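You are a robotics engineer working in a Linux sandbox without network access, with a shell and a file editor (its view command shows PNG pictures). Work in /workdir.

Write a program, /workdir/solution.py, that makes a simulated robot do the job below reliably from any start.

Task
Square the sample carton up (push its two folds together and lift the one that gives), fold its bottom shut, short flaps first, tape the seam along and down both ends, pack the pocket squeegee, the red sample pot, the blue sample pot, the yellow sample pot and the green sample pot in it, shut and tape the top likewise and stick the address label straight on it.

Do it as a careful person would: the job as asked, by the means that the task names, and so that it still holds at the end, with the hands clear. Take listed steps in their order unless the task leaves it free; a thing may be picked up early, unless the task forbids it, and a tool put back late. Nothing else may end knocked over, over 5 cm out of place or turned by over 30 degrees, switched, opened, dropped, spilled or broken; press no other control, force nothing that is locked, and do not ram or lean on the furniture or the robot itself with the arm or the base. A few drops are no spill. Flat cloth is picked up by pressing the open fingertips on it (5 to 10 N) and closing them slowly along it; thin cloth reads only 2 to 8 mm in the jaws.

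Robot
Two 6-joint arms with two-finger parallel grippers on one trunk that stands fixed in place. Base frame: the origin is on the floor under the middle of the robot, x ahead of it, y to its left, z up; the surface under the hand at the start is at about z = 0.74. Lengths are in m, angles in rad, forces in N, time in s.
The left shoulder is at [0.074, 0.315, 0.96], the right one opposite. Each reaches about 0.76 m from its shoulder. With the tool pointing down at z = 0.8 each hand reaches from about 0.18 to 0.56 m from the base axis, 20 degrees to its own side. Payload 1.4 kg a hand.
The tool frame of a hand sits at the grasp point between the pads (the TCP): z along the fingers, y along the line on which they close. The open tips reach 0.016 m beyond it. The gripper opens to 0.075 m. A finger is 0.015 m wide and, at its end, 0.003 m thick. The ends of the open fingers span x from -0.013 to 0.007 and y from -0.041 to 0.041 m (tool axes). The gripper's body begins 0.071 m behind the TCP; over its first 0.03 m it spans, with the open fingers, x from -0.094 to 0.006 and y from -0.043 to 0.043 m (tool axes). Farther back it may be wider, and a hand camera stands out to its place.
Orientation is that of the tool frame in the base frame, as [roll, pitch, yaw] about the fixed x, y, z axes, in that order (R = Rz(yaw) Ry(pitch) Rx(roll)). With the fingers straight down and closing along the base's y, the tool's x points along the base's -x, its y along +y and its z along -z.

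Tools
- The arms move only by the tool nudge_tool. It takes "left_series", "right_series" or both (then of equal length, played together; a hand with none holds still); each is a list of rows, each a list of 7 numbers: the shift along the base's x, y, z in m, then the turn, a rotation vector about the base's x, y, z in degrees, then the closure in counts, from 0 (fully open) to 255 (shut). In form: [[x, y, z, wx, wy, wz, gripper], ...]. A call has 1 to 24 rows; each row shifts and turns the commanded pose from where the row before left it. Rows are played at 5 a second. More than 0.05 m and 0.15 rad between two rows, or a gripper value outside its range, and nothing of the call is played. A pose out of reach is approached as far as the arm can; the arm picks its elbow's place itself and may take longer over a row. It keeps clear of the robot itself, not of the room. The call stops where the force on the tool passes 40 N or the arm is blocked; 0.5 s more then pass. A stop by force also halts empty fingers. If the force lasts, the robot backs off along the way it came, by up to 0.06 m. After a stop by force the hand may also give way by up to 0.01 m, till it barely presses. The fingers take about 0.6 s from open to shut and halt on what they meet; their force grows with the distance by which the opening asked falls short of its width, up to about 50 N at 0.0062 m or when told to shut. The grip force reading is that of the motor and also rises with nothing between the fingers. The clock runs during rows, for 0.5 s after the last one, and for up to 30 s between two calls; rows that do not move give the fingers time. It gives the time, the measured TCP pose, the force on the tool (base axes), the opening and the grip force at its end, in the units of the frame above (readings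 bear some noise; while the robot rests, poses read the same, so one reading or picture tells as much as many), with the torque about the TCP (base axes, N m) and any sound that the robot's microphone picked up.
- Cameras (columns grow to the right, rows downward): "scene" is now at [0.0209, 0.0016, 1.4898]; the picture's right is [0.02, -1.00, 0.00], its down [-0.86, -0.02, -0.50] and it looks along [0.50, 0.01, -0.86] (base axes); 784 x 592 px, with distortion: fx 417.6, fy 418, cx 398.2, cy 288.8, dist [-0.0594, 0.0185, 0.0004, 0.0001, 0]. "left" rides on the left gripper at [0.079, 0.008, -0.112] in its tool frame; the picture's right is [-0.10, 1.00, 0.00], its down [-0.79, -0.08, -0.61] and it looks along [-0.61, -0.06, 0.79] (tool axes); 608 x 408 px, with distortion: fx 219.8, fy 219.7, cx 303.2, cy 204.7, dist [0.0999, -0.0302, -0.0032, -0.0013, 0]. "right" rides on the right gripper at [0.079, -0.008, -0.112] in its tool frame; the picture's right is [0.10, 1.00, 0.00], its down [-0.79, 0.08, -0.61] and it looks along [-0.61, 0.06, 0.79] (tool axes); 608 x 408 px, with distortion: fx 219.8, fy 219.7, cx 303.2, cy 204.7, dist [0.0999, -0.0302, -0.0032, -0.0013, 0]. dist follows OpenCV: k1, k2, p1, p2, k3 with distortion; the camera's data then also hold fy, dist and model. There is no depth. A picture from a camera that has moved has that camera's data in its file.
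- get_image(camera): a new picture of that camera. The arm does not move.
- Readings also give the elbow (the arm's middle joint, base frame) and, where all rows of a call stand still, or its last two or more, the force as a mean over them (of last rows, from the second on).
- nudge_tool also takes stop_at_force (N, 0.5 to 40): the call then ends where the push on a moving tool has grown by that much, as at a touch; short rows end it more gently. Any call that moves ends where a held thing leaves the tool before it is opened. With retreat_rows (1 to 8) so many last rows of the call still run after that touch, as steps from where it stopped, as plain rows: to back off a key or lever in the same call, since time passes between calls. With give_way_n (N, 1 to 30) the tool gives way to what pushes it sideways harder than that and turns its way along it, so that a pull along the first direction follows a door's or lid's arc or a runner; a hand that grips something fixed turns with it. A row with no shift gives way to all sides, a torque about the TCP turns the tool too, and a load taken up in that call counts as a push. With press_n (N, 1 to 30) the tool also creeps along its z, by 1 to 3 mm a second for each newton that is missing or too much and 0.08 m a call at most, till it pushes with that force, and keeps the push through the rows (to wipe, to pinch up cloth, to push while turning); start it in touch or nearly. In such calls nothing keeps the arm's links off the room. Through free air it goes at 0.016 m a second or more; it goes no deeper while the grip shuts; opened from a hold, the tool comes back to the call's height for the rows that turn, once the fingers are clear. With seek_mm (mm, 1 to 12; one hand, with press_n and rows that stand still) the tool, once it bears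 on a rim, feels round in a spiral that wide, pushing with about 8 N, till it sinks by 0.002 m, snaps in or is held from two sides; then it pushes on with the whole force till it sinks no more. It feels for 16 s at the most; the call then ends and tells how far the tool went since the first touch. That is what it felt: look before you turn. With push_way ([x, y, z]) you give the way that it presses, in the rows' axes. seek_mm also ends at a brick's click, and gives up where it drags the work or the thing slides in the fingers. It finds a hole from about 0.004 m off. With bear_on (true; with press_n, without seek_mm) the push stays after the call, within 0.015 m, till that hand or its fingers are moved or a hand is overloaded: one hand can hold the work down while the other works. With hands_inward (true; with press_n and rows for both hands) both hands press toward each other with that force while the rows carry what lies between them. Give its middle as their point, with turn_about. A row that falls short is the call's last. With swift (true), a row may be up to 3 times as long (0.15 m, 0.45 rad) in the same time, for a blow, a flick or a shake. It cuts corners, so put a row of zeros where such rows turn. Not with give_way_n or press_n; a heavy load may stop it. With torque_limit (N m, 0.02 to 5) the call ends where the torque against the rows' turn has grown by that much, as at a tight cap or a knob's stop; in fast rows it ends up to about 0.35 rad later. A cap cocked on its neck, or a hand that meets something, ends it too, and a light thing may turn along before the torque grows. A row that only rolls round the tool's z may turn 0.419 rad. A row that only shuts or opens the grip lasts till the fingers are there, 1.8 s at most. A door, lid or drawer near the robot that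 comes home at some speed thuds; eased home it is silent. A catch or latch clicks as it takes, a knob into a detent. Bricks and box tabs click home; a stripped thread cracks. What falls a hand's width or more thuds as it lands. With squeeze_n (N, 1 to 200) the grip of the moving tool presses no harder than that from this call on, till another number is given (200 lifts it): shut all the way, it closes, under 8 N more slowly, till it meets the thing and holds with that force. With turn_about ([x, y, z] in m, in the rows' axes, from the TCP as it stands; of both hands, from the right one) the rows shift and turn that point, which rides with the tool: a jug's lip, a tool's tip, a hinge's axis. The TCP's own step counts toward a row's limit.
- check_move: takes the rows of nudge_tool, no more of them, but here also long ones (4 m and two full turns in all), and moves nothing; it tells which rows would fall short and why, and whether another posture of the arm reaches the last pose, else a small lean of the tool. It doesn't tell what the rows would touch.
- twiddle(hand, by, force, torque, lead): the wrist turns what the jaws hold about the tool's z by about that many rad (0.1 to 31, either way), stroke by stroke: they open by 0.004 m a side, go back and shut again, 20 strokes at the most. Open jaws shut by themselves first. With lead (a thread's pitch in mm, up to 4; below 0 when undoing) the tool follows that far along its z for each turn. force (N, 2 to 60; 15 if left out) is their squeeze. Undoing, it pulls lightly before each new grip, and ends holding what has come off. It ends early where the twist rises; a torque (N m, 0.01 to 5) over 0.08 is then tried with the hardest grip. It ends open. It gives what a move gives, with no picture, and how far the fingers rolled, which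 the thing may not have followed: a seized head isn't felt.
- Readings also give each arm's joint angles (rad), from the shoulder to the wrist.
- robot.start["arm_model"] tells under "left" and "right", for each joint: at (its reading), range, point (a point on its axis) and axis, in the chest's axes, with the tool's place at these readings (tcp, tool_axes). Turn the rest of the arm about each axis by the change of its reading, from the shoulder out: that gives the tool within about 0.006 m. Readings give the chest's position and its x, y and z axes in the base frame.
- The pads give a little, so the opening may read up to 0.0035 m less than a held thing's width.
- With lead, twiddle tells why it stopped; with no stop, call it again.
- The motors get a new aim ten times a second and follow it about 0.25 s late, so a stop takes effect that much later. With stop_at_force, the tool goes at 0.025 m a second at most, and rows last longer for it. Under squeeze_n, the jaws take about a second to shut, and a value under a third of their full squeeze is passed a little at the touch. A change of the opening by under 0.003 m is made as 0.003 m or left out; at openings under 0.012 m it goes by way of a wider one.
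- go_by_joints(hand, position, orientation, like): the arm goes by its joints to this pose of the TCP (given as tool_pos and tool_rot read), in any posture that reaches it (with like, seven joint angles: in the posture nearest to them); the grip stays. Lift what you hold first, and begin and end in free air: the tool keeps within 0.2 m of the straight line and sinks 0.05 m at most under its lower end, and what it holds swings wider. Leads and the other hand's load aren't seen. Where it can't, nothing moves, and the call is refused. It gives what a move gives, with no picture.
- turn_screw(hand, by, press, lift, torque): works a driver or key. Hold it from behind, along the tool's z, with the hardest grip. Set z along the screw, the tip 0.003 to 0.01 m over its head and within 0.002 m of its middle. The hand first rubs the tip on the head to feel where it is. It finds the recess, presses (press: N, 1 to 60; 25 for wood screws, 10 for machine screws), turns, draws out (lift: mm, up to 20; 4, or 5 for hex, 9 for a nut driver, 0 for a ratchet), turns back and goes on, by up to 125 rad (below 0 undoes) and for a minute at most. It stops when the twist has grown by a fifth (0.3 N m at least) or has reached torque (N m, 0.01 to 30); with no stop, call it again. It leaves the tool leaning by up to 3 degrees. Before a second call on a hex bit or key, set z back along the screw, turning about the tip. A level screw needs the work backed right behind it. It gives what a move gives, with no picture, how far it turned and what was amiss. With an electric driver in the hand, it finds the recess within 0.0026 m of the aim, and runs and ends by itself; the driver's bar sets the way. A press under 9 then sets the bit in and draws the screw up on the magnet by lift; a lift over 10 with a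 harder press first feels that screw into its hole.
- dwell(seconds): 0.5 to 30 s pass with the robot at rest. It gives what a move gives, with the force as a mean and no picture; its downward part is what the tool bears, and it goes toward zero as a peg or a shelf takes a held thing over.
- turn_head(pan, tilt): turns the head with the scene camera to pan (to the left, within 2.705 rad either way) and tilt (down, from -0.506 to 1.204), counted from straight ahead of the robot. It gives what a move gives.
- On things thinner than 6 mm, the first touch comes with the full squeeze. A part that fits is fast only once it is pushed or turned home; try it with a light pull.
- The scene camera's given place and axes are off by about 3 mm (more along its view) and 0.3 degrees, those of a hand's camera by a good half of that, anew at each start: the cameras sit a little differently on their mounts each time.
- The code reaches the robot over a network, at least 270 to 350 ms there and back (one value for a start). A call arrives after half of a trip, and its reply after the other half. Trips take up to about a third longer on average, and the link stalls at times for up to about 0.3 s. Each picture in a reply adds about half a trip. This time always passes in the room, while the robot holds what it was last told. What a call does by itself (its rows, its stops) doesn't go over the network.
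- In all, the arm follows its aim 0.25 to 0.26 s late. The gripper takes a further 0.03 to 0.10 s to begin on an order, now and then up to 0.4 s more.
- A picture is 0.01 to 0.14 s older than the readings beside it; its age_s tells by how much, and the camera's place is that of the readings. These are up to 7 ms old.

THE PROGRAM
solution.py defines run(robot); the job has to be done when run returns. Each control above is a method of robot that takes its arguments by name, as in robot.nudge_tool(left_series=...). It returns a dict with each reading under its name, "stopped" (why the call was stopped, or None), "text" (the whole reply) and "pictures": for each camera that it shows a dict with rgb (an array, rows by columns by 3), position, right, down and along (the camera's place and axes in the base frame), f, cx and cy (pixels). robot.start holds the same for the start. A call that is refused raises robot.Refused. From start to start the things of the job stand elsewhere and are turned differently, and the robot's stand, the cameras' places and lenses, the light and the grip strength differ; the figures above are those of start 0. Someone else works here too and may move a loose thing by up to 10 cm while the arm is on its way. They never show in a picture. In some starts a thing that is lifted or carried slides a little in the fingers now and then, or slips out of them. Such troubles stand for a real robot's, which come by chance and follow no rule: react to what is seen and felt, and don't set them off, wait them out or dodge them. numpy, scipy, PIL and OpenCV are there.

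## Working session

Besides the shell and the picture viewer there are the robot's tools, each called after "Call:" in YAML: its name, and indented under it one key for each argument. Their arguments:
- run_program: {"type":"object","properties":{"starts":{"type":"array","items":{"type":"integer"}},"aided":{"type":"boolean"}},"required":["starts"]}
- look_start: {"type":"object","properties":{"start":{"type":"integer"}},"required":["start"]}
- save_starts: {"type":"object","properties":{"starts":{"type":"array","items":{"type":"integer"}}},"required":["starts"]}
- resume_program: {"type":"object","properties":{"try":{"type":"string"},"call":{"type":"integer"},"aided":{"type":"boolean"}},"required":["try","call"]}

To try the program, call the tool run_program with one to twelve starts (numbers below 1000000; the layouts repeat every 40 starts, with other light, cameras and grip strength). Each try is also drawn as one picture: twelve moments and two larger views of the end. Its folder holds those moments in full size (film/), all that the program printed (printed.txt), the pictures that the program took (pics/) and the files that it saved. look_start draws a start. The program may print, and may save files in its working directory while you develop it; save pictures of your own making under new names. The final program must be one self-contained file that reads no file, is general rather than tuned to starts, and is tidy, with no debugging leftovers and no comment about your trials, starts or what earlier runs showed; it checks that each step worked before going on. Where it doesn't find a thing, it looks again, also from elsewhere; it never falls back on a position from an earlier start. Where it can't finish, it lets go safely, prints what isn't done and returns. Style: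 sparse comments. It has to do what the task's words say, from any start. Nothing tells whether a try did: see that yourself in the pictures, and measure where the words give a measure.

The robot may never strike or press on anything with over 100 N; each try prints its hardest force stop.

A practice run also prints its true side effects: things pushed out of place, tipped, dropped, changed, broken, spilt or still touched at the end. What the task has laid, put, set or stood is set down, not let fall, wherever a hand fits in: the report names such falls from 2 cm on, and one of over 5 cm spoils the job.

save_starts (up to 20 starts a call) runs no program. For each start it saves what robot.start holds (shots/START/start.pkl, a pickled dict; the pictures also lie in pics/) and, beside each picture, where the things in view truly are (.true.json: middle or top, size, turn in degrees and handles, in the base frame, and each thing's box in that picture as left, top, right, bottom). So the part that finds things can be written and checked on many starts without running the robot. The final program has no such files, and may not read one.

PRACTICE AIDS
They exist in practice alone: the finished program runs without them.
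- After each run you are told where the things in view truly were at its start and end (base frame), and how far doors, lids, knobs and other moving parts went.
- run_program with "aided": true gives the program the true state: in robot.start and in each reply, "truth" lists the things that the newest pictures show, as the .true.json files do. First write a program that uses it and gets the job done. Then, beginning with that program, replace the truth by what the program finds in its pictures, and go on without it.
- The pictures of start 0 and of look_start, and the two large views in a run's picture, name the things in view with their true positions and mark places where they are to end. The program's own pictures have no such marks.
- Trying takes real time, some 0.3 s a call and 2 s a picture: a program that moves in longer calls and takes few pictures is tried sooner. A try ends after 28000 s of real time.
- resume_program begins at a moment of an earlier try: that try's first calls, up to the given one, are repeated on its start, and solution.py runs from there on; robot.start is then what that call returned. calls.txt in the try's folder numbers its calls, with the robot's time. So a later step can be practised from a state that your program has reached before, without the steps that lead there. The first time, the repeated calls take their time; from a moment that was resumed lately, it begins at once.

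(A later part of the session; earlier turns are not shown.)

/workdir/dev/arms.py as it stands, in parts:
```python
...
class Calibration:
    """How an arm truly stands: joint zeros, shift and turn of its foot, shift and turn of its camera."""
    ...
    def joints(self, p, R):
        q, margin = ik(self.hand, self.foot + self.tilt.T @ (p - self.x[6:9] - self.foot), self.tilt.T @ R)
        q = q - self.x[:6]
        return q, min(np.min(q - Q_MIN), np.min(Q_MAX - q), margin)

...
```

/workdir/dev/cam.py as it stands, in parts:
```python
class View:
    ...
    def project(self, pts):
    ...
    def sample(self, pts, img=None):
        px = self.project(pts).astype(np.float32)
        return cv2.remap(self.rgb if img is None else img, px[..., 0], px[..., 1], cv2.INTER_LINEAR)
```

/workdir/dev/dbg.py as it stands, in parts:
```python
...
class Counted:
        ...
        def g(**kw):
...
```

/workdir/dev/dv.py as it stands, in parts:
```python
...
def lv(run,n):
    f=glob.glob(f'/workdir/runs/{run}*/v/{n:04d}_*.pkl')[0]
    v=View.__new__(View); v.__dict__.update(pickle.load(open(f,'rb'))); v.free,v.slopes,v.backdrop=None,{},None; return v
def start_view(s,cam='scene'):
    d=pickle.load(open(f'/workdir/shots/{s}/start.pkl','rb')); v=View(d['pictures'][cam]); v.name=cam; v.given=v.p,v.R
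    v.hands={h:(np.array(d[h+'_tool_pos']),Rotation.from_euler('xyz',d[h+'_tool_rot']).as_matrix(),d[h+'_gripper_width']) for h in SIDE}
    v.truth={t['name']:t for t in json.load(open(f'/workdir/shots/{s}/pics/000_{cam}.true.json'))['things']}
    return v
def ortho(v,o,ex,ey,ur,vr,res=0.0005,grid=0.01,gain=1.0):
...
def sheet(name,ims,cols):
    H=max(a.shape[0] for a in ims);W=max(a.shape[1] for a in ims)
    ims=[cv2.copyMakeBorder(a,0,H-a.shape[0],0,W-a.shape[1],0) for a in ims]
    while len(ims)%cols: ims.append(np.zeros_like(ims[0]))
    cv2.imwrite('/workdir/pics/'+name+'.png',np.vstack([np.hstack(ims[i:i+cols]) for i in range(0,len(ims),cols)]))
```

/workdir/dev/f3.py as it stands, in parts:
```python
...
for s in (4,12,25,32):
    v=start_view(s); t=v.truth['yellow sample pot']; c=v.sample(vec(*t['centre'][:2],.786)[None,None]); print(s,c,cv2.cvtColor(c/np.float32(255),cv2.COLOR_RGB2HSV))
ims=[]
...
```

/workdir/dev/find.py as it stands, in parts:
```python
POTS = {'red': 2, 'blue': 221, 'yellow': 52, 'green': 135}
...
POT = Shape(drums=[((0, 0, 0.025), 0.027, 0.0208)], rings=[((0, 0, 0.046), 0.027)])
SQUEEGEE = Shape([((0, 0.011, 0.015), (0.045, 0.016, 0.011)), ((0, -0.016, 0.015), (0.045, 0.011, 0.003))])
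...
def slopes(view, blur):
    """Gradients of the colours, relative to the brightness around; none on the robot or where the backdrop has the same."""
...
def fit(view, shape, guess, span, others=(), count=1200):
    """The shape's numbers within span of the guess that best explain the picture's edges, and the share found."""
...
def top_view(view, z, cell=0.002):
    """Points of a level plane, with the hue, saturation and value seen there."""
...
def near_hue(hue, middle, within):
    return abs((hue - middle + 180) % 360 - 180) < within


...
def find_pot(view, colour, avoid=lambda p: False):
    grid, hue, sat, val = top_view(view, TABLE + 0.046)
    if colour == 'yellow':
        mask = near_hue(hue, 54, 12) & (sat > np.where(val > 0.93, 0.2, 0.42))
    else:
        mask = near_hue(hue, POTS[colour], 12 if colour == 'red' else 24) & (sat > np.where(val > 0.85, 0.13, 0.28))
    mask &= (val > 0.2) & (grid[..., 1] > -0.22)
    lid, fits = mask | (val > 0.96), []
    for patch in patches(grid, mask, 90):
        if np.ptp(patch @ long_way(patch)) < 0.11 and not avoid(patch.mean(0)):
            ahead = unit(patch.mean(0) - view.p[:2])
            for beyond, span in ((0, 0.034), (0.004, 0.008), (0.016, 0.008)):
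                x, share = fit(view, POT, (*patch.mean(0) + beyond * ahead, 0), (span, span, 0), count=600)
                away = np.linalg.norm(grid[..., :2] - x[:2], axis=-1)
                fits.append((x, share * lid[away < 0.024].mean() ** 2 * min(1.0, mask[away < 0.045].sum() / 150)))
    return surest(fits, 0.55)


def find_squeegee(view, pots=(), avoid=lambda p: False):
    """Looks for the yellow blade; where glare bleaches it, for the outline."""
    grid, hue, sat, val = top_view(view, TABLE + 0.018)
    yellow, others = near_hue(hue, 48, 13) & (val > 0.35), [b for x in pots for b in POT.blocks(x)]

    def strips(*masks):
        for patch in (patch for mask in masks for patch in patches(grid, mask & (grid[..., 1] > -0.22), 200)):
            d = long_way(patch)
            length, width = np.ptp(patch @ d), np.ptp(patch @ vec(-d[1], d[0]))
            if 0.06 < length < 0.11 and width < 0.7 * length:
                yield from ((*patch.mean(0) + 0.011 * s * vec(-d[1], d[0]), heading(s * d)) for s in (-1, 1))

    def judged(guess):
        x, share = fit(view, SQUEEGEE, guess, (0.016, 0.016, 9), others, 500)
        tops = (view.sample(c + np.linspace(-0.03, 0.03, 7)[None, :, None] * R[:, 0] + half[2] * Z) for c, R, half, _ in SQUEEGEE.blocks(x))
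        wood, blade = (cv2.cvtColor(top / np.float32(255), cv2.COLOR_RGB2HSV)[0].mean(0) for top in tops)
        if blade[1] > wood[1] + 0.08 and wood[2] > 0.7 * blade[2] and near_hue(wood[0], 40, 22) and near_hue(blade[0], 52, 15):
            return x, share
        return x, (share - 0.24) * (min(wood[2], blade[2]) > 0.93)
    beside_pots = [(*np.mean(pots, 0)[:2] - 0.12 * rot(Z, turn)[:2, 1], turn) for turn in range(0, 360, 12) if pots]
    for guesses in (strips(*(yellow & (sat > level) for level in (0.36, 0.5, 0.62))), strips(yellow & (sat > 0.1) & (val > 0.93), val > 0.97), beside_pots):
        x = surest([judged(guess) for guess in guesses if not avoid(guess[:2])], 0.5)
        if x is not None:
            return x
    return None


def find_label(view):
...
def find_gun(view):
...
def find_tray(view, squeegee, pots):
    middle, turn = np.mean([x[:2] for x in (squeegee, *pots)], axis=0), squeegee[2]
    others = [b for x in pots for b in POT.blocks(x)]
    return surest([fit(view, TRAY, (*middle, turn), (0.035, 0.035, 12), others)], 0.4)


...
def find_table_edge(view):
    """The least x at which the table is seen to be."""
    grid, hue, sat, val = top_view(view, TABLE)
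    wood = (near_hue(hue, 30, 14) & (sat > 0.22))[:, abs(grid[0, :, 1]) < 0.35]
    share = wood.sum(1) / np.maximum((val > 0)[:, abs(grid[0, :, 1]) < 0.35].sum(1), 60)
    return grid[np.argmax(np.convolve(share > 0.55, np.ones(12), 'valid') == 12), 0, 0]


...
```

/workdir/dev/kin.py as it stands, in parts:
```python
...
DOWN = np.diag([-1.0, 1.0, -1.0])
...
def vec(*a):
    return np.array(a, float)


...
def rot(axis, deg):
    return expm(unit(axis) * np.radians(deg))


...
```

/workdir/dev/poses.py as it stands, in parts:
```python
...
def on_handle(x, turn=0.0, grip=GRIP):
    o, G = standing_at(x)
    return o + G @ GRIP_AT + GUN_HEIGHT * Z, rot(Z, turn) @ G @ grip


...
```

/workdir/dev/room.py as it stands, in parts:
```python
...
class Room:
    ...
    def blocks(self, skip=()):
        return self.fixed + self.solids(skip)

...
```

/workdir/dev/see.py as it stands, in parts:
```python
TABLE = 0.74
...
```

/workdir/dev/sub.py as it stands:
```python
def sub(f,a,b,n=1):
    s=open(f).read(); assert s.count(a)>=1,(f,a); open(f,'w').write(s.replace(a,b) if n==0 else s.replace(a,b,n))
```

```bash
cd /workdir/dev; grep -n "^GRIP\|^HUB\|^GUN_HEIGHT" poses.py find.py; sed -n '/^def on_handle/,/^def /p' poses.py; sed -n '/^def find_gun/,/^def find_poster/p' find.py; cat > q3.py <<'E'
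from dv import *
cal = Calibration('right')
for p in ((.534,-.613),(.37,-.5),(.45,-.45),(.39,-.63),(.55,-.47)):
    print(p)
    print(' flip', *[f'{a}:{cal.joints(*on_handle(vec(*p,a))[:2])[1]:.2f}' for a in range(-60,100,10)])
    print(' norm', *[f'{a}:{max(cal.joints(*on_handle(vec(*p,a),grip=rot(Y,-k)@DOWN)[:2])[1] for k in (5,15,25,35)):.2f}' for a in range(-60,100,10)])
E
./r q3.py; grep -n "Q_MIN\b.*=\|Q_MAX.*=" kin.py; sed -n '/^def ik/,/^def [a-z]/p' kin.py
```

```text
poses.py:6:HUB, GUN_HEIGHT = vec(0.036, 0.009, 0), 0.029
poses.py:7:GRIP_AT, GRIP = vec(-0.055, -0.017, -0.006), rot(Y, -15) @ DOWN @ rot(Z, 180)
def on_handle(x, turn=0.0, grip=GRIP):
    o, G = standing_at(x)
    return o + G @ GRIP_AT + GUN_HEIGHT * Z, rot(Z, turn) @ G @ grip


def pinching(point, along, dip, turn):
def find_gun(view):
    grid, hue, sat, val = top_view(view, TABLE + 0.04)
    red = patches(grid, near_hue(hue, 2, 12) & (sat > 0.45) & (val > 0.1) & (grid[..., 1] < -0.2), 250)
    fits = []
    for handle in red:
        d = long_way(handle)
        for hub in red:
            way = hub.mean(0) - handle.mean(0)
            if np.ptp(handle @ d) > 0.08 and 0.09 < abs(way @ d) < 0.18 and np.ptp(hub @ long_way(hub)) < 0.095:
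                yaw = heading(d * np.sign(way @ d))
                guess = 0.5 * (hub.mean(0) + handle.mean(0)) + (rot(Z, yaw) @ vec(0.028, 0.004, 0))[:2]
                fits.append(fit(view, GUN, (*guess, yaw), (0.025, 0.025, 10)))
    return surest(fits, 0.6)


def find_tray(view, squeegee, pots):
    middle, turn = np.mean([x[:2] for x in (squeegee, *pots)], axis=0), squeegee[2]
    others = [b for x in pots for b in POT.blocks(x)]
    return surest([fit(view, TRAY, (*middle, turn), (0.035, 0.035, 12), others)], 0.4)


def find_poster(view, tint):
(0.534, -0.613)
 flip -60:-0.53 -50:-0.75 -40:-0.97 -30:-0.97 -20:-0.75 -10:-0.53 0:-0.32 10:-0.12 20:0.08 30:0.04 40:-0.38 50:-0.80 60:-1.19 70:-1.56 80:-1.90 90:-2.19
 norm -60:1.22 -50:1.24 -40:1.24 -30:1.24 -20:1.21 -10:1.17 0:1.11 10:0.88 20:0.49 30:0.07 40:-0.36 50:-0.70 60:-0.80 70:-0.87 80:-0.94 90:-0.99
(0.37, -0.5)
 flip -60:-0.42 -50:-0.69 -40:-0.96 -30:-0.93 -20:-0.67 -10:-0.42 0:-0.19 10:0.02 20:0.22 30:0.40 40:0.58 50:0.74 60:0.73 70:0.62 80:0.51 90:0.41
 norm -60:0.99 -50:0.99 -40:1.00 -30:1.02 -20:1.04 -10:1.05 0:1.03 10:1.00 20:1.00 30:0.88 40:0.71 50:0.54 60:0.37 70:0.21 80:0.05 90:-0.12
(0.45, -0.45)
 flip -60:-0.17 -50:-0.41 -40:-0.66 -30:-0.91 -20:-1.00 -10:-0.75 0:-0.51 10:-0.28 20:-0.07 30:0.13 40:0.32 50:0.50 60:0.67 70:0.60 80:0.46 90:0.31
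 norm -60:1.08 -50:1.05 -40:1.03 -30:1.03 -20:1.04 -10:1.07 0:1.11 10:1.13 20:1.08 30:1.01 40:0.87 50:0.75 60:0.58 70:0.41 80:0.24 90:0.08
(0.39, -0.63)
 flip -60:-0.77 -50:-1.01 -40:-0.91 -30:-0.68 -20:-0.45 -10:-0.23 0:-0.03 10:0.17 20:0.36 30:0.53 40:0.50 50:0.21 60:-0.15 70:-0.46 80:-0.74 90:-0.97
 norm -60:1.12 -50:1.12 -40:1.11 -30:1.13 -20:1.19 -10:1.21 0:1.10 10:0.95 20:0.76 30:0.63 40:0.52 50:0.35 60:0.18 70:0.02 80:-0.15 90:-0.31
(0.55, -0.47)
 flip -60:-0.19 -50:-0.41 -40:-0.64 -30:-0.87 -20:-1.06 -10:-0.83 0:-0.61 10:-0.39 20:-0.18 30:0.02 40:0.21 50:0.40 60:0.09 70:-0.31 80:-0.69 90:-1.04
 norm -60:1.10 -50:1.19 -40:1.25 -30:1.29 -20:1.29 -10:1.27 0:1.22 10:1.17 20:1.08 30:1.01 40:0.86 50:0.53 60:0.13 70:-0.03 80:-0.11 90:-0.17
16:Q_MIN = np.array([-2.583, -1.536, 0.035, -1.536, 0.035, -2.059])
17:Q_MAX = np.array([3.019, 2.059, 3.054, 1.536, 3.107, 2.059])
def ik(hand, p, R):
    """Joint angles for a pose, and a measure of the reach that is left (below 0: too far)."""
    s = SIDE[hand]
    w = p - R @ WRIST_TO_TCP - vec(0.06, 0.3 * s, SHOULDER_Z)
    a1 = np.arctan2(w[1], w[0])
    M = _rz(-a1) @ R @ DOWN
    a5 = -np.arcsin(np.clip(M[1, 2], -1, 1))
    pitch = np.arctan2(M[0, 2], M[2, 2])
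    a6 = np.arctan2(M[1, 0], M[1, 1])
    r = np.hypot(w[0], w[1]) - 0.02 + 0.074 * np.sin(pitch)
    h = w[2] + 0.074 * np.cos(pitch)
    upper, fore, bend = 0.264, np.hypot(0.245, 0.06), np.arctan2(0.245, 0.06)
    d = np.hypot(r, h)
    c = np.clip((d * d - upper ** 2 - fore ** 2) / (2 * upper * fore), -1, 1)
    e = np.arccos(c)
    q2 = np.arctan2(r, h) - np.arctan2(fore * np.sin(e), upper + fore * c)
    q3 = e - bend + PI / 2
    q = vec(-s * a1, q2, q3, pitch - q2 - q3 + PI, s * a5 + PI / 2, s * a6)
    return q, 15 * (upper + fore - d)
```

```bash
cd /workdir/dev; ls ../runs/083_start91/v | awk -F_ '$1>30 && $1<52' | tr '\n' ' '; cat > q4.py <<'E'
from dv import *
ims=[]
ns=[int(f.split('/')[-1][:4]) for f in sorted(glob.glob('../runs/083_start91/v/00[345]*'))]
ns=[n for n in ns if n<=50][-6:]
for n in ns:
    v=lv('083_start91',n)
    ims.append(ortho(v,vec(.383,.29,.758),-Y,X,(-.16,.16),(-.14,.14),.0008,0))
    pots=[v.things[c][1] for c in POTS if c in v.things]
    x,share=fit(v,SQUEEGEE,(.343,.228,-27),(.016,.016,9),[b for x in pots for b in POT.blocks(x)],500)
    tops = (v.sample(c + np.linspace(-0.03, 0.03, 7)[None, :, None] * R[:, 0] + half[2] * Z) for c, R, half, _ in SQUEEGEE.blocks(x))
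    print(n,v.name,len(pots),x,round(share,2),*(cv2.cvtColor(top / np.float32(255), cv2.COLOR_RGB2HSV)[0].mean(0).round(2) for top in tops))
sheet('b',ims,3)
E
./r q4.py
```

```text
0032_right.pkl 0034_scene.pkl 0036_scene.pkl 0038_scene.pkl 0040_scene.pkl 0042_scene.pkl 0044_scene.pkl 0046_left.pkl 0048_left.pkl 0050_left.pkl 40 scene 0 [  0.3424   0.2247 -27.7702] 0.99 [29.51  0.52  0.46] [36.05  0.88  0.49]
42 scene 4 [  0.3422   0.2243 -27.5988] 0.99 [29.52  0.53  0.46] [36.09  0.87  0.5 ]
44 scene 4 [  0.3422   0.2246 -27.6438] 0.98 [29.79  0.52  0.47] [35.94  0.85  0.5 ]
46 left 4 [  0.3387   0.2261 -27.6478] 0.96 [28.16  0.53  0.55] [34.93  0.84  0.62]
48 left 4 [  0.3394   0.2257 -27.1669] 0.96 [28.63  0.55  0.49] [34.97  0.88  0.55]
50 left 4 [  0.3365   0.2279 -27.3131] 1.02 [28.02  0.51  0.57] [28.74  0.67  0.55]
```

View /workdir/pics/b.png

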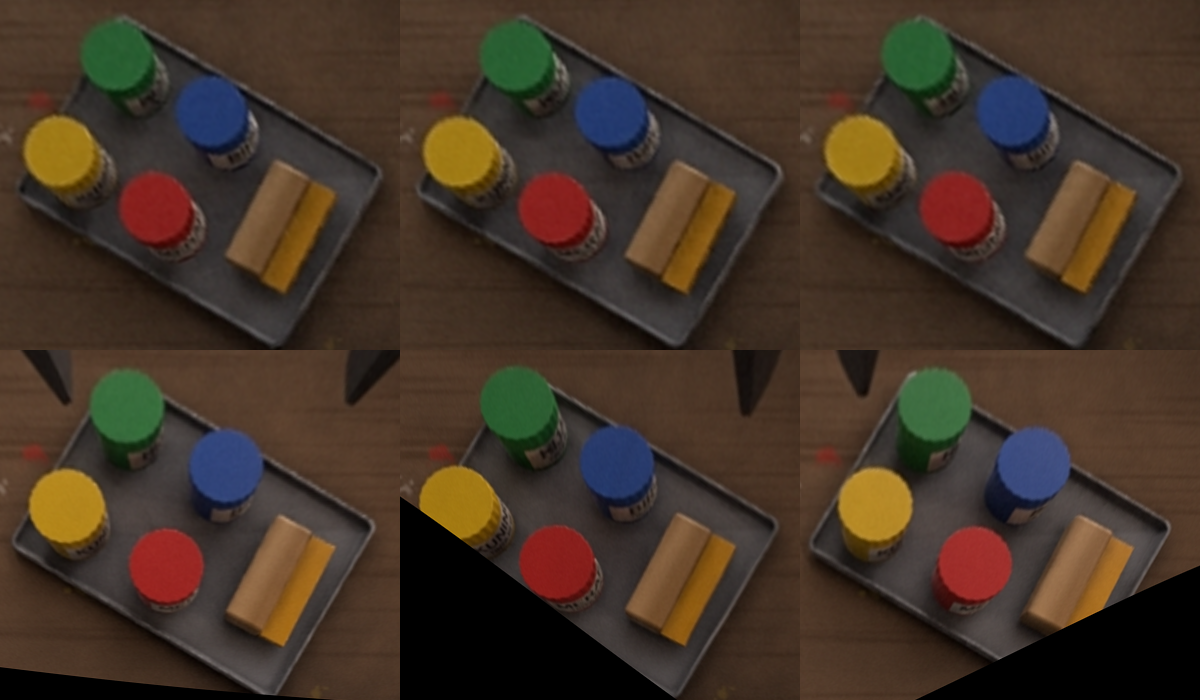

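Call:
save_starts:
  starts: [1000,1001,1002,1003,1004,1005,1006,1007,1008,1009,1010,1011,1012,1013,1014,1015,1016,1017,1018,1019]

```text
shots/1000: start.pkl, pics/000_scene.true.json, pics/000_right.true.json, pics/000_left.true.json
shots/1001: start.pkl, pics/000_scene.true.json, pics/000_right.true.json, pics/000_left.true.json
shots/1002: start.pkl, pics/000_scene.true.json, pics/000_right.true.json, pics/000_left.true.json
shots/1003: start.pkl, pics/000_scene.true.json, pics/000_right.true.json, pics/000_left.true.json
shots/1004: start.pkl, pics/000_scene.true.json, pics/000_right.true.json, pics/000_left.true.json
shots/1005: start.pkl, pics/000_scene.true.json, pics/000_right.true.json, pics/000_left.true.json
shots/1006: start.pkl, pics/000_scene.true.json, pics/000_right.true.json, pics/000_left.true.json
shots/1007: start.pkl, pics/000_scene.true.json, pics/000_right.true.json, pics/000_left.true.json
shots/1008: start.pkl, pics/000_scene.true.json, pics/000_right.true.json, pics/000_left.true.json
shots/1009: start.pkl, pics/000_scene.true.json, pics/000_right.true.json, pics/000_left.true.json
shots/1010: start.pkl, pics/000_scene.true.json, pics/000_right.true.json, pics/000_left.true.json
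shots/1011: start.pkl, pics/000_scene.true.json, pics/000_right.true.json, pics/000_left.true.json
shots/1012: start.pkl, pics/000_scene.true.json, pics/000_right.true.json, pics/000_left.true.json
shots/1013: start.pkl, pics/000_scene.true.json, pics/000_right.true.json, pics/000_left.true.json
shots/1014: start.pkl, pics/000_scene.true.json, pics/000_right.true.json, pics/000_left.true.json
shots/1015: start.pkl, pics/000_scene.true.json, pics/000_right.true.json, pics/000_left.true.json
shots/1016: start.pkl, pics/000_scene.true.json, pics/000_right.true.json, pics/000_left.true.json
shots/1017: start.pkl, pics/000_scene.true.json, pics/000_right.true.json, pics/000_left.true.json
shots/1018: start.pkl, pics/000_scene.true.json, pics/000_right.true.json, pics/000_left.true.json
shots/1019: start.pkl, pics/000_scene.true.json, pics/000_right.true.json, pics/000_left.true.json
```

```bash
cd /workdir/dev; df -h /workdir | tail -1; du -sh ../runs ../shots; sed -n '1,/^def find_pot/p' find.py | sed -n '/^def explained/,$p'; sed -n '/^def find_label/,/^def find_gun/p;/^def find_poster/,$p' find.py
```

```text
/dev/vda        252G   21G   61G  26% /
19G	../runs
244M	../shots
def explained(view, shape, x, others):
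    """How much of the picture's edges lies on the shape's, less a share for the length of these."""
    (pixels, weight, twice), points = ridges(view), shape.points(x[None])[0]
    on = np.zeros(len(pixels), bool)
    for px, seen in zip(view.project(points), in_sight(view, points, shape.blocks(x) + others)):
        if seen.sum() > 1:
            a, b = px[seen][[0, -1]]
            angle = np.arctan2(*(b - a)[::-1])
            near = (abs((pixels - (a + b) / 2) @ _rz(angle)[:2, :2]) < (np.linalg.norm(b - a) / 2, 2)).all(1)
            on |= near & (np.cos(twice - 2 * angle) < -0.85)
    return weight[on].sum() - 0.027 * (edge_pixels(view, shape, x, others) * view.free).sum()


def still_there(before, view, shape, x):
    """The share of a shape's edges in an earlier picture that shows again where the robot does not hide it."""
    old, new = np.array(slopes(before, 1.3)), np.array(slopes(view, 1.3))
    lines = edge_pixels(before, shape, x, []) & (view.free > 0)
    return (old * new)[:, lines].sum() / ((old * old)[:, lines].sum() + 1e-9)


def top_view(view, z, cell=0.002):
    """Points of a level plane, with the hue, saturation and value seen there."""
    grid = np.stack(np.meshgrid(np.arange(0.1, 0.9, cell), np.arange(-0.85, 0.7, cell), [z], indexing='ij'), -1)[:, :, 0]
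    slopes(view, 1.3)
    colour = view.sample(grid, cv2.GaussianBlur(view.rgb, (0, 0), 0.8) * view.free[..., None] / 255)
    colour *= ((grid - view.p) @ view.R[:, 2] > 0.45 * np.linalg.norm(grid - view.p, axis=-1))[..., None]
    return (grid, *cv2.split(cv2.cvtColor(colour, cv2.COLOR_RGB2HSV)))


def patches(grid, mask, least):
    """The points of each connected patch of at least that many cells, the largest first."""
    count, label, stats, _ = cv2.connectedComponentsWithStats(cv2.morphologyEx(mask.astype(np.uint8), cv2.MORPH_OPEN, np.ones((3, 3))))
    return [grid[label == i][:, :2] for i in np.argsort(-stats[:, 4]) if i and stats[i, 4] >= least]


def near_hue(hue, middle, within):
    return abs((hue - middle + 180) % 360 - 180) < within


def heading(d):
    return np.degrees(np.arctan2(d[1], d[0]))


def long_way(points):
    return np.linalg.eigh(np.cov(points.T))[1][:, 1]


def surest(fits, least):
    x, share = max(fits, key=lambda f: f[1], default=(None, 0))
    return x if share > least else None


def find_pot(view, colour, avoid=lambda p: False):
def find_label(view):
    grid, hue, sat, val = top_view(view, TABLE + 0.075)
    ground = cv2.morphologyEx(val, cv2.MORPH_OPEN, np.ones((61, 61)))
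    mask = cv2.morphologyEx(((sat < 0.2) & (val > 1.7 * ground + 0.1)).astype(np.uint8), cv2.MORPH_CLOSE, np.ones((7, 7)))
    fits = []
    for patch in patches(grid, mask * (grid[..., 1] < -0.2), 1100):
        middle, size, turn = cv2.minAreaRect(patch.astype(np.float32))
        if 0.055 < min(size) < 0.11 and 0.08 < max(size) < 0.15:
            fits.append(fit(view, FEEDER, (*middle, (turn + 90 * (size[0] > size[1])) % 180 - 180), (0.012, 0.012, 6), count=500))
    return surest(fits, 0.6)


def find_gun(view):
def find_poster(view, tint):
    """The two ends of the poster's foot, if the light tints its paper no more than that."""
    grid, hue, sat, val = top_view(view, TABLE + 0.004)
    pale = cv2.morphologyEx(((sat < tint) & (val > 0.27)).astype(np.uint8), cv2.MORPH_CLOSE, np.ones((5, 5)))
    found = patches(grid, pale * (grid[..., 0] > 0.45) * (abs(grid[..., 1] + 0.13) < 0.37), 4000)
    if not found:
        return None
    foot = np.array([found[0][found[0][:, 1] == y].min(0) for y in np.unique(found[0][:, 1])])
    lines = [np.polyfit(foot[[i, i + 30], 1], foot[[i, i + 30], 0], 1) for i in range(len(foot) - 30)]
    on = max((abs(np.polyval(l, foot[:, 1]) - foot[:, 0]) < 0.004 for l in lines if abs(l[0]) < 0.6), key=np.sum, default=np.zeros(1))
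    if not 90 < on.sum() < 230:
        return None
    ends = foot[on, 1][[0, -1]]
    return np.c_[np.polyval(np.polyfit(foot[on, 1], foot[on, 0], 1), ends), ends]


def find_table_edge(view):
    """The least x at which the table is seen to be."""
    grid, hue, sat, val = top_view(view, TABLE)
    wood = (near_hue(hue, 30, 14) & (sat > 0.22))[:, abs(grid[0, :, 1]) < 0.35]
    share = wood.sum(1) / np.maximum((val > 0)[:, abs(grid[0, :, 1]) < 0.35].sum(1), 60)
    return grid[np.argmax(np.convolve(share > 0.55, np.ones(12), 'valid') == 12), 0, 0]


def taped_share(view, a, b, across):
    """How much of a line on the carton differs in colour from the card beside it, without being a dark gap."""
    colours = np.log(cv2.GaussianBlur(view.rgb.astype(np.float32), (0, 0), 0.8) + 10)
    strip, card = (view.sample(np.linspace(a, b, 10)[:, None] + np.outer(offsets, across), colours).mean(1) for offsets in ((-0.012, 0, 0.012), (-0.045, 0.045)))
    d = strip - card
    return np.mean((np.linalg.norm(d, axis=1) > 0.07) & ((d.mean(1) > -0.12) | (d[:, 0] - d[:, 2] > 0.2)))


def paper_share(view, middle, along, across):
    """How much of a rectangle with these half sides shows white paper."""
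    steps = np.linspace(-1, 1, 11)
    colour = view.sample(middle + steps[:, None, None] * along + steps[:, None] * across, cv2.dilate(view.rgb, np.ones((3, 3))))
    _, sat, val = cv2.split(cv2.cvtColor(colour / np.float32(255), cv2.COLOR_RGB2HSV))
    return np.mean((sat < 0.2) & (val > 0.45))
```

Call:
save_starts:
  starts: [1020,1021,1022,1023,1024,1025,1026,1027,1028,1029,1030,1031,1032,1033,1034,1035,1036,1037,1038,1039]

```text
shots/1020: start.pkl, pics/000_scene.true.json, pics/000_right.true.json, pics/000_left.true.json
shots/1021: start.pkl, pics/000_scene.true.json, pics/000_right.true.json, pics/000_left.true.json
shots/1022: start.pkl, pics/000_scene.true.json, pics/000_right.true.json, pics/000_left.true.json
shots/1023: start.pkl, pics/000_scene.true.json, pics/000_right.true.json, pics/000_left.true.json
shots/1024: start.pkl, pics/000_scene.true.json, pics/000_right.true.json, pics/000_left.true.json
shots/1025: start.pkl, pics/000_scene.true.json, pics/000_right.true.json, pics/000_left.true.json
shots/1026: start.pkl, pics/000_scene.true.json, pics/000_right.true.json, pics/000_left.true.json
shots/1027: start.pkl, pics/000_scene.true.json, pics/000_right.true.json, pics/000_left.true.json
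shots/1028: start.pkl, pics/000_scene.true.json, pics/000_right.true.json, pics/000_left.true.json
shots/1029: start.pkl, pics/000_scene.true.json, pics/000_right.true.json, pics/000_left.true.json
shots/1030: start.pkl, pics/000_scene.true.json, pics/000_right.true.json, pics/000_left.true.json
shots/1031: start.pkl, pics/000_scene.true.json, pics/000_right.true.json, pics/000_left.true.json
shots/1032: start.pkl, pics/000_scene.true.json, pics/000_right.true.json, pics/000_left.true.json
shots/1033: start.pkl, pics/000_scene.true.json, pics/000_right.true.json, pics/000_left.true.json
shots/1034: start.pkl, pics/000_scene.true.json, pics/000_right.true.json, pics/000_left.true.json
shots/1035: start.pkl, pics/000_scene.true.json, pics/000_right.true.json, pics/000_left.true.json
shots/1036: start.pkl, pics/000_scene.true.json, pics/000_right.true.json, pics/000_left.true.json
shots/1037: start.pkl, pics/000_scene.true.json, pics/000_right.true.json, pics/000_left.true.json
shots/1038: start.pkl, pics/000_scene.true.json, pics/000_right.true.json, pics/000_left.true.json
shots/1039: start.pkl, pics/000_scene.true.json, pics/000_right.true.json, pics/000_left.true.json
```

Call:
save_starts:
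  starts: [1040,1041,1042,1043,1044,1045,1046,1047,1048,1049,1050,1051,1052,1053,1054,1055,1056,1057,1058,1059]

```text
shots/1040: start.pkl, pics/000_scene.true.json, pics/000_right.true.json, pics/000_left.true.json
shots/1041: start.pkl, pics/000_scene.true.json, pics/000_right.true.json, pics/000_left.true.json
shots/1042: start.pkl, pics/000_scene.true.json, pics/000_right.true.json, pics/000_left.true.json
shots/1043: start.pkl, pics/000_scene.true.json, pics/000_right.true.json, pics/000_left.true.json
shots/1044: start.pkl, pics/000_scene.true.json, pics/000_right.true.json, pics/000_left.true.json
shots/1045: start.pkl, pics/000_scene.true.json, pics/000_right.true.json, pics/000_left.true.json
shots/1046: start.pkl, pics/000_scene.true.json, pics/000_right.true.json, pics/000_left.true.json
shots/1047: start.pkl, pics/000_scene.true.json, pics/000_right.true.json, pics/000_left.true.json
shots/1048: start.pkl, pics/000_scene.true.json, pics/000_right.true.json, pics/000_left.true.json
shots/1049: start.pkl, pics/000_scene.true.json, pics/000_right.true.json, pics/000_left.true.json
shots/1050: start.pkl, pics/000_scene.true.json, pics/000_right.true.json, pics/000_left.true.json
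shots/1051: start.pkl, pics/000_scene.true.json, pics/000_right.true.json, pics/000_left.true.json
shots/1052: start.pkl, pics/000_scene.true.json, pics/000_right.true.json, pics/000_left.true.json
shots/1053: start.pkl, pics/000_scene.true.json, pics/000_right.true.json, pics/000_left.true.json
shots/1054: start.pkl, pics/000_scene.true.json, pics/000_right.true.json, pics/000_left.true.json
shots/1055: start.pkl, pics/000_scene.true.json, pics/000_right.true.json, pics/000_left.true.json
shots/1056: start.pkl, pics/000_scene.true.json, pics/000_right.true.json, pics/000_left.true.json
shots/1057: start.pkl, pics/000_scene.true.json, pics/000_right.true.json, pics/000_left.true.json
shots/1058: start.pkl, pics/000_scene.true.json, pics/000_right.true.json, pics/000_left.true.json
shots/1059: start.pkl, pics/000_scene.true.json, pics/000_right.true.json, pics/000_left.true.json
```

Call:
save_starts:
  starts: [1060,1061,1062,1063,1064,1065,1066,1067,1068,1069,1070,1071,1072,1073,1074,1075,1076,1077,1078,1079]

```text
shots/1060: start.pkl, pics/000_scene.true.json, pics/000_right.true.json, pics/000_left.true.json
shots/1061: start.pkl, pics/000_scene.true.json, pics/000_right.true.json, pics/000_left.true.json
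shots/1062: start.pkl, pics/000_scene.true.json, pics/000_right.true.json, pics/000_left.true.json
shots/1063: start.pkl, pics/000_scene.true.json, pics/000_right.true.json, pics/000_left.true.json
shots/1064: start.pkl, pics/000_scene.true.json, pics/000_right.true.json, pics/000_left.true.json
shots/1065: start.pkl, pics/000_scene.true.json, pics/000_right.true.json, pics/000_left.true.json
shots/1066: start.pkl, pics/000_scene.true.json, pics/000_right.true.json, pics/000_left.true.json
shots/1067: start.pkl, pics/000_scene.true.json, pics/000_right.true.json, pics/000_left.true.json
shots/1068: start.pkl, pics/000_scene.true.json, pics/000_right.true.json, pics/000_left.true.json
shots/1069: start.pkl, pics/000_scene.true.json, pics/000_right.true.json, pics/000_left.true.json
shots/1070: start.pkl, pics/000_scene.true.json, pics/000_right.true.json, pics/000_left.true.json
shots/1071: start.pkl, pics/000_scene.true.json, pics/000_right.true.json, pics/000_left.true.json
shots/1072: start.pkl, pics/000_scene.true.json, pics/000_right.true.json, pics/000_left.true.json
shots/1073: start.pkl, pics/000_scene.true.json, pics/000_right.true.json, pics/000_left.true.json
shots/1074: start.pkl, pics/000_scene.true.json, pics/000_right.true.json, pics/000_left.true.json
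shots/1075: start.pkl, pics/000_scene.true.json, pics/000_right.true.json, pics/000_left.true.json
shots/1076: start.pkl, pics/000_scene.true.json, pics/000_right.true.json, pics/000_left.true.json
shots/1077: start.pkl, pics/000_scene.true.json, pics/000_right.true.json, pics/000_left.true.json
shots/1078: start.pkl, pics/000_scene.true.json, pics/000_right.true.json, pics/000_left.true.json
shots/1079: start.pkl, pics/000_scene.true.json, pics/000_right.true.json, pics/000_left.true.json
```

Call:
save_starts:
  starts: [1080,1081,1082,1083,1084,1085,1086,1087,1088,1089,1090,1091,1092,1093,1094,1095,1096,1097,1098,1099]

```text
shots/1080: start.pkl, pics/000_scene.true.json, pics/000_right.true.json, pics/000_left.true.json
shots/1081: start.pkl, pics/000_scene.true.json, pics/000_right.true.json, pics/000_left.true.json
shots/1082: start.pkl, pics/000_scene.true.json, pics/000_right.true.json, pics/000_left.true.json
shots/1083: start.pkl, pics/000_scene.true.json, pics/000_right.true.json, pics/000_left.true.json
shots/1084: start.pkl, pics/000_scene.true.json, pics/000_right.true.json, pics/000_left.true.json
shots/1085: start.pkl, pics/000_scene.true.json, pics/000_right.true.json, pics/000_left.true.json
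shots/1086: start.pkl, pics/000_scene.true.json, pics/000_right.true.json, pics/000_left.true.json
shots/1087: start.pkl, pics/000_scene.true.json, pics/000_right.true.json, pics/000_left.true.json
shots/1088: start.pkl, pics/000_scene.true.json, pics/000_right.true.json, pics/000_left.true.json
shots/1089: start.pkl, pics/000_scene.true.json, pics/000_right.true.json, pics/000_left.true.json
shots/1090: start.pkl, pics/000_scene.true.json, pics/000_right.true.json, pics/000_left.true.json
shots/1091: start.pkl, pics/000_scene.true.json, pics/000_right.true.json, pics/000_left.true.json
shots/1092: start.pkl, pics/000_scene.true.json, pics/000_right.true.json, pics/000_left.true.json
shots/1093: start.pkl, pics/000_scene.true.json, pics/000_right.true.json, pics/000_left.true.json
shots/1094: start.pkl, pics/000_scene.true.json, pics/000_right.true.json, pics/000_left.true.json
shots/1095: start.pkl, pics/000_scene.true.json, pics/000_right.true.json, pics/000_left.true.json
shots/1096: start.pkl, pics/000_scene.true.json, pics/000_right.true.json, pics/000_left.true.json
shots/1097: start.pkl, pics/000_scene.true.json, pics/000_right.true.json, pics/000_left.true.json
shots/1098: start.pkl, pics/000_scene.true.json, pics/000_right.true.json, pics/000_left.true.json
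shots/1099: start.pkl, pics/000_scene.true.json, pics/000_right.true.json, pics/000_left.true.json
```

Call:
save_starts:
  starts: [1100,1101,1102,1103,1104,1105,1106,1107,1108,1109,1110,1111,1112,1113,1114,1115,1116,1117,1118,1119]

```text
shots/1100: start.pkl, pics/000_scene.true.json, pics/000_right.true.json, pics/000_left.true.json
shots/1101: start.pkl, pics/000_scene.true.json, pics/000_right.true.json, pics/000_left.true.json
shots/1102: start.pkl, pics/000_scene.true.json, pics/000_right.true.json, pics/000_left.true.json
shots/1103: start.pkl, pics/000_scene.true.json, pics/000_right.true.json, pics/000_left.true.json
shots/1104: start.pkl, pics/000_scene.true.json, pics/000_right.true.json, pics/000_left.true.json
shots/1105: start.pkl, pics/000_scene.true.json, pics/000_right.true.json, pics/000_left.true.json
shots/1106: start.pkl, pics/000_scene.true.json, pics/000_right.true.json, pics/000_left.true.json
shots/1107: start.pkl, pics/000_scene.true.json, pics/000_right.true.json, pics/000_left.true.json
shots/1108: start.pkl, pics/000_scene.true.json, pics/000_right.true.json, pics/000_left.true.json
shots/1109: start.pkl, pics/000_scene.true.json, pics/000_right.true.json, pics/000_left.true.json
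shots/1110: start.pkl, pics/000_scene.true.json, pics/000_right.true.json, pics/000_left.true.json
shots/1111: start.pkl, pics/000_scene.true.json, pics/000_right.true.json, pics/000_left.true.json
shots/1112: start.pkl, pics/000_scene.true.json, pics/000_right.true.json, pics/000_left.true.json
shots/1113: start.pkl, pics/000_scene.true.json, pics/000_right.true.json, pics/000_left.true.json
shots/1114: start.pkl, pics/000_scene.true.json, pics/000_right.true.json, pics/000_left.true.json
shots/1115: start.pkl, pics/000_scene.true.json, pics/000_right.true.json, pics/000_left.true.json
shots/1116: start.pkl, pics/000_scene.true.json, pics/000_right.true.json, pics/000_left.true.json
shots/1117: start.pkl, pics/000_scene.true.json, pics/000_right.true.json, pics/000_left.true.json
shots/1118: start.pkl, pics/000_scene.true.json, pics/000_right.true.json, pics/000_left.true.json
shots/1119: start.pkl, pics/000_scene.true.json, pics/000_right.true.json, pics/000_left.true.json
```

Call:
save_starts:
  starts: [1120,1121,1122,1123,1124,1125,1126,1127,1128,1129,1130,1131,1132,1133,1134,1135,1136,1137,1138,1139]

```text
shots/1120: start.pkl, pics/000_scene.true.json, pics/000_right.true.json, pics/000_left.true.json
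shots/1121: start.pkl, pics/000_scene.true.json, pics/000_right.true.json, pics/000_left.true.json
shots/1122: start.pkl, pics/000_scene.true.json, pics/000_right.true.json, pics/000_left.true.json
shots/1123: start.pkl, pics/000_scene.true.json, pics/000_right.true.json, pics/000_left.true.json
shots/1124: start.pkl, pics/000_scene.true.json, pics/000_right.true.json, pics/000_left.true.json
shots/1125: start.pkl, pics/000_scene.true.json, pics/000_right.true.json, pics/000_left.true.json
shots/1126: start.pkl, pics/000_scene.true.json, pics/000_right.true.json, pics/000_left.true.json
shots/1127: start.pkl, pics/000_scene.true.json, pics/000_right.true.json, pics/000_left.true.json
shots/1128: start.pkl, pics/000_scene.true.json, pics/000_right.true.json, pics/000_left.true.json
shots/1129: start.pkl, pics/000_scene.true.json, pics/000_right.true.json, pics/000_left.true.json
shots/1130: start.pkl, pics/000_scene.true.json, pics/000_right.true.json, pics/000_left.true.json
shots/1131: start.pkl, pics/000_scene.true.json, pics/000_right.true.json, pics/000_left.true.json
shots/1132: start.pkl, pics/000_scene.true.json, pics/000_right.true.json, pics/000_left.true.json
shots/1133: start.pkl, pics/000_scene.true.json, pics/000_right.true.json, pics/000_left.true.json
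shots/1134: start.pkl, pics/000_scene.true.json, pics/000_right.true.json, pics/000_left.true.json
shots/1135: start.pkl, pics/000_scene.true.json, pics/000_right.true.json, pics/000_left.true.json
shots/1136: start.pkl, pics/000_scene.true.json, pics/000_right.true.json, pics/000_left.true.json
shots/1137: start.pkl, pics/000_scene.true.json, pics/000_right.true.json, pics/000_left.true.json
shots/1138: start.pkl, pics/000_scene.true.json, pics/000_right.true.json, pics/000_left.true.json
shots/1139: start.pkl, pics/000_scene.true.json, pics/000_right.true.json, pics/000_left.true.json
```

```bash
cd /workdir/dev; cat > hues.py <<'E'
from dv import *
from collections import defaultdict
np.set_printoptions(precision=2)
D=defaultdict(list)
def hsv(v,P):
    px=v.project(P)
    if (px<3).any() or (px>np.array(v.rgb.shape[1::-1])-4).any(): return None
    slopes(v,1.3)
    if v.free[px[...,1].astype(int),px[...,0].astype(int)].min()<1: return None
    return cv2.cvtColor((np.median(v.sample(P[None]),axis=1,keepdims=True)/255).astype(np.float32),cv2.COLOR_RGB2HSV)[0,0]
for s in sorted(map(int,os.listdir('/workdir/shots'))):
  for cam in ('scene','left','right'):
    v=start_view(s,cam); T=v.truth; line=np.linspace(-1,1,7)[:,None]
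    def add(k,name,off,half,z):
        if name in T:
            C=rot(Z,T[name]['yaw']); c=vec(*T[name]['centre'][:2],TABLE+z)
            h=hsv(v,c+C@vec(*off,0)+line*(C@vec(*half,0)))
            if h is not None: D[k,cam=='scene'].append((*h,s))
    for c in POTS: add(c,c+' sample pot',(0,0),(.012,0),.046)
    add('wood','pocket squeegee',(0,.011),(.03,0),.026); add('blade','pocket squeegee',(0,-.02),(.03,0),.018)
    add('label','address label',(0.031,0),(0,.04),.075); add('gun','red tape gun',(-.075,-.017),(.02,0),.035)
    add('card','sample carton back wall',(0,0),(.04,0),.012)
for k,a in sorted(D.items()):
    a=np.array(a); a[:,0]=(a[:,0]+60)%360-60
    q=lambda c,f:' '.join(f%x for x in np.percentile(a[:,c],(0,2,50,98,100)))
    print(k,len(a),'H',q(0,'%.0f'),'| S',q(1,'%.2f'),'| V',q(2,'%.2f'))
pickle.dump(dict(D),open('hues.pkl','wb'))
E
./r hues.py
```

```text
Traceback (most recent call last):
  File "/workdir/dev/hues.py", line 22, in <module>
    add('card','sample carton back wall',(0,0),(.04,0),.012)
    ~~~^^^^^^^^^^^^^^^^^^^^^^^^^^^^^^^^^^^^^^^^^^^^^^^^^^^^^
  File "/workdir/dev/hues.py", line 16, in add
    C=rot(Z,T[name]['yaw']); c=vec(*T[name]['centre'][:2],TABLE+z)
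            ~~~~~~~^^^^^^^
KeyError: 'yaw'
```

```bash
cd /workdir/dev; sed -i "s/T\[name\]\['yaw'\]/T[name].get('yaw',0)/" hues.py; ./r hues.py; sed -n '/^def find_flat/,/^def \|^class /p' see.py find.py; grep -n "hue\|HSV" see.py cam.py | cut -c1-170
```

```text
('blade', False) 155 H -30 1 41 230 288 | S 0.00 0.01 0.40 0.82 0.84 | V 0.09 0.18 0.74 1.00 1.00
('blade', True) 144 H 34 36 42 59 60 | S 0.07 0.26 0.67 0.84 0.87 | V 0.29 0.42 0.88 1.00 1.00
('blue', False) 182 H -8 12 219 237 272 | S 0.00 0.07 0.57 0.75 0.80 | V 0.24 0.29 0.85 1.00 1.00
('blue', True) 154 H 191 214 221 224 225 | S 0.23 0.35 0.62 0.75 0.78 | V 0.37 0.48 0.82 1.00 1.00
('card', False) 137 H 27 28 33 44 60 | S 0.13 0.27 0.42 0.50 0.53 | V 0.35 0.37 0.56 0.98 1.00
('card', True) 70 H 28 29 33 40 46 | S 0.28 0.31 0.42 0.50 0.53 | V 0.29 0.31 0.50 0.84 1.00
('green', False) 194 H 0 27 135 185 240 | S 0.00 0.05 0.55 0.68 0.71 | V 0.19 0.25 0.73 1.00 1.00
('green', True) 165 H 117 121 134 145 157 | S 0.15 0.33 0.56 0.67 0.69 | V 0.32 0.41 0.69 1.00 1.00
('gun', False) 33 H 1 1 3 21 23 | S 0.44 0.44 0.70 0.79 0.82 | V 0.10 0.10 0.44 0.70 0.73
('gun', True) 21 H 2 2 3 5 5 | S 0.64 0.65 0.72 0.78 0.78 | V 0.24 0.24 0.34 0.49 0.50
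('label', False) 101 H -60 -20 45 240 264 | S 0.00 0.00 0.05 0.51 0.76 | V 0.16 0.17 0.70 1.00 1.00
('label', True) 51 H -60 -20 39 223 240 | S 0.00 0.01 0.04 0.12 0.21 | V 0.15 0.17 0.62 0.95 1.00
('red', False) 194 H -31 -24 2 133 297 | S 0.00 0.05 0.58 0.79 0.85 | V 0.15 0.25 0.88 1.00 1.00
('red', True) 165 H -7 -4 1 5 14 | S 0.10 0.33 0.64 0.76 0.77 | V 0.42 0.53 0.89 1.00 1.00
('wood', False) 160 H -12 -1 37 253 270 | S 0.00 0.04 0.36 0.75 0.93 | V 0.20 0.28 0.78 1.00 1.00
('wood', True) 144 H 0 31 36 55 60 | S 0.00 0.14 0.38 0.52 0.55 | V 0.33 0.48 0.84 1.00 1.00
('yellow', False) 193 H -11 13 52 69 187 | S 0.00 0.03 0.56 0.89 0.93 | V 0.25 0.37 0.93 1.00 1.00
('yellow', True) 174 H 0 44 52 63 70 | S 0.00 0.13 0.66 0.86 0.87 | V 0.50 0.62 0.95 1.00 1.00
def find_flat(view):
    """Place and turn of the flat carton in a picture from the head, and how well it fits (0 to 1)."""
    points, tangents = flat_outline()
    inward = np.cross(Z, tangents)
    light, mask, cell = brightness(view), robot_mask(view), 0.003
    xs, ys = np.arange(-0.05, 0.95, cell), np.arange(-0.7, 0.7, cell)
    grid = np.stack([*np.meshgrid(xs, ys, indexing='ij'), np.full((len(xs), len(ys)), TABLE + 0.012)], -1)
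    top = cv2.GaussianBlur(view.sample(grid, light), (0, 0), 1.0)
    free = view.sample(grid, 1.0 - mask.astype(np.float32)) > 0.99
    gx, gy = [g * free for g in np.gradient(top)]
    i0, i1, j0, j1 = 85, 235, 120, 345
    best = (-1e9,)
    for yaw in np.radians(np.arange(-150, -29, 1.5)):
        R = _rz(yaw)
        score = np.zeros((i1 - i0, j1 - j0), np.float32)
        for (di, dj), n in zip(np.round((points[::2] @ R.T)[:, :2] / cell).astype(int).clip(-85, 95), inward[::2] @ R.T):
            part = np.s_[i0 + di:i1 + di, j0 + dj:j1 + dj]
            score += np.clip(gx[part] * n[0] + gy[part] * n[1], -0.02, 0.06)
        i, j = np.unravel_index(score.argmax(), score.shape)
        best = max(best, (score[i, j], xs[i0 + i], ys[j0 + j], yaw))
    x = np.array(best[1:])
    for reach in (4, 3, 2):
        o, R = on_table(x)
        target, normal, ok, seen = bright_edges(view, light, mask, o + points @ R.T, inward @ R.T, reach)

        def error(x):
            o, R = on_table(x)
            return ((view.project(o + points[ok] @ R.T) - target[ok]) * normal[ok]).sum(1)
        if ok.sum() < 20:
            return x, 0.0
        x = least_squares(error, x, loss='cauchy', f_scale=0.7).x
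    return x, (abs(error(x)) < 1.5).sum() / len(points)


def survey_poses(h, flat, room, rng, count=6):
```

```bash
cd /workdir/dev; cat > q5.py <<'E'
from sub import sub
sub('find.py', "near_hue(hue, 54, 12) &", "near_hue(hue, 54, 15) &")
sub('find.py', "near_hue(hue, 48, 13) & (val > 0.35)", "near_hue(hue, 47, 16) & (val > 0.25)")
sub('find.py', "near_hue(blade[0], 52, 15)", "near_hue(blade[0], 48, 19)")
sub('find.py', "for level in (0.36, 0.5, 0.62)", "for level in (0.36, 0.5, 0.62, 0.72)")
E
python3 q5.py; cat > f9.py <<'E'
from dv import *
from multiprocessing import Pool
def vis(v,c,r):
    P=c+r*np.array([(np.cos(a),np.sin(a),0) for a in np.arange(0,6.2,.5)]+[(0,0,0)])
    px=v.project(P)
    if (px<3).any() or (px>np.array(v.rgb.shape[1::-1])-4).any(): return False
    slopes(v,1.3)
    return v.free[px[:,1].astype(int),px[:,0].astype(int)].min()>0
def one(s):
    out=[]; v=start_view(s); T=v.truth; pots=[]
    def chk(k,name,f,r):
        if name in T and vis(v,vec(*T[name]['centre'])+.015*Z,r):
            x=f(); e=None if x is None else np.linalg.norm(x[:2]-T[name]['centre'][:2])
            out.append((k,s,e is not None and e<.016,e)); return x
    for c in POTS:
        x=chk(c,c+' sample pot',lambda:find_pot(v,c),.04)
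        if x is not None: pots.append(x)
    q=chk('squeegee','pocket squeegee',lambda:find_squeegee(v,pots),.055)
    if q is not None and len(pots)==4: chk('tray','goods tray',lambda:find_tray(v,q,pots),.1)
    chk('label','address label',lambda:find_label(v),.06); chk('gun','red tape gun',lambda:find_gun(v),.1)
    for cam in ('scene','right'):
        w=start_view(s,cam); t=w.truth.get('address label')
        if t and vis(w,vec(*t['centre']),.05) and (cam=='right' or out and any(o[0]=='label' for o in out)):
            st=np.linspace(-.02,.02,7); col=w.sample(vec(*t['centre'])+st[:,None,None]*X+st[:,None]*Y,cv2.dilate(w.rgb,np.ones((3,3))))
            h=cv2.cvtColor(col/np.float32(255),cv2.COLOR_RGB2HSV).reshape(-1,3); h=h[h[:,2]>=np.median(h[:,2])]
            out.append(('paper '+cam,s,*np.median(h,0)[1:]))
    out.append(('edge',s,find_table_edge(v),0))
    return out
if __name__=='__main__':
    R=[o for r in Pool(2).map(one,sorted(map(int,os.listdir('/workdir/shots')))) for o in r]
    for k in dict.fromkeys(o[0] for o in R):
        a=[o for o in R if o[0]==k]
        if k.startswith('paper'): print(k,len(a),'sat',[(o[1],round(float(o[2]),2)) for o in sorted(a,key=lambda o:-o[2])[:7]],'val',[(o[1],round(float(o[3]),2)) for o in sorted(a,key=lambda o:o[3])[:7]])
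        elif k=='edge':
            m={l:np.median([o[2] for o in a if o[1]%40==l]) for l in range(40)}
            print(k,[(o[1],round(float(o[2]),3),round(float(m[o[1]%40]),3)) for o in a if abs(o[2]-m[o[1]%40])>.02])
        else: print(k,len(a),[(o[1],o[3] and round(float(o[3]),3)) for o in a if not o[2]])
E
time ./r f9.py
```

```text
red 141 [(1108, 0.022)]
blue 131 []
yellow 163 [(1053, None), (1079, None), (1087, None), (1091, None), (1128, 0.162)]
green 154 []
squeegee 133 [(1078, 0.017), (1108, 0.068), (1128, 0.203), (1137, 0.171)]
paper right 60 sat [(1040, 0.39), (0, 0.38), (1080, 0.34), (1049, 0.19), (1120, 0.13), (1095, 0.12), (1134, 0.11)] val [(1120, 0.24), (1080, 0.29), (1040, 0.31), (0, 0.38), (1016, 0.57), (1055, 0.57), (1029, 0.59)]
edge [(1061, 0.56, 0.241), (1084, 0.26, 0.216)]
label 45 [(1118, 0.017)]
paper scene 45 sat [(1049, 0.12), (1032, 0.1), (1134, 0.09), (37, 0.09), (1018, 0.09), (1131, 0.09), (1088, 0.08)] val [(1039, 0.41), (1047, 0.45), (1051, 0.48), (1024, 0.49), (1032, 0.49), (1113, 0.5), (1049, 0.5)]
tray 20 [(1128, 0.028)]
real	1m46.356s
user	3m19.724s
sys	0m4.563s
```

```bash
cd /workdir/dev; cat > q6.py <<'E'
from dv import *
ims=[]
for s in (1053,1079,1087,1091,1108,1128,1137,1061):
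    v=start_view(s); c=vec(*v.truth['goods tray']['centre'][:2],.775)
    m=ortho(v,c,-Y,X,(-.2,.2),(-.17,.17),.00135,0) if s!=1061 else cv2.resize(v.rgb[...,::-1],(296,224),interpolation=cv2.INTER_AREA)
    cv2.putText(m,str(s),(4,14),0,.5,(255,0,255),1); ims.append(m)
    w=start_view(s,'left'); x=find_pot(w,'yellow'); t=w.truth.get('yellow sample pot')
    print(s,'left cam yellow',t and x is not None and np.linalg.norm(x[:2]-t['centre'][:2]).round(3))
sheet('b',ims,4)
for s in (1039,1047,1051,1024,1049,1061,1053,5):
    v=start_view(s); g,h,sa,va=top_view(v,TABLE); m=(abs(g[...,0]-.45)<.12)&(abs(g[...,1]+.1)<.6)&(va>0)
    print(s,'table',np.median(h[m]).round(),np.median(sa[m]).round(2),np.median(va[m]).round(2),'pic',np.median(v.rgb.max(2))/255)
E
./r q6.py
```

```text
Traceback (most recent call last):
  File "/workdir/dev/q6.py", line 4, in <module>
    v=start_view(s); c=vec(*v.truth['goods tray']['centre'][:2],.775)
                            ~~~~~~~^^^^^^^^^^^^^^
KeyError: 'goods tray'
```

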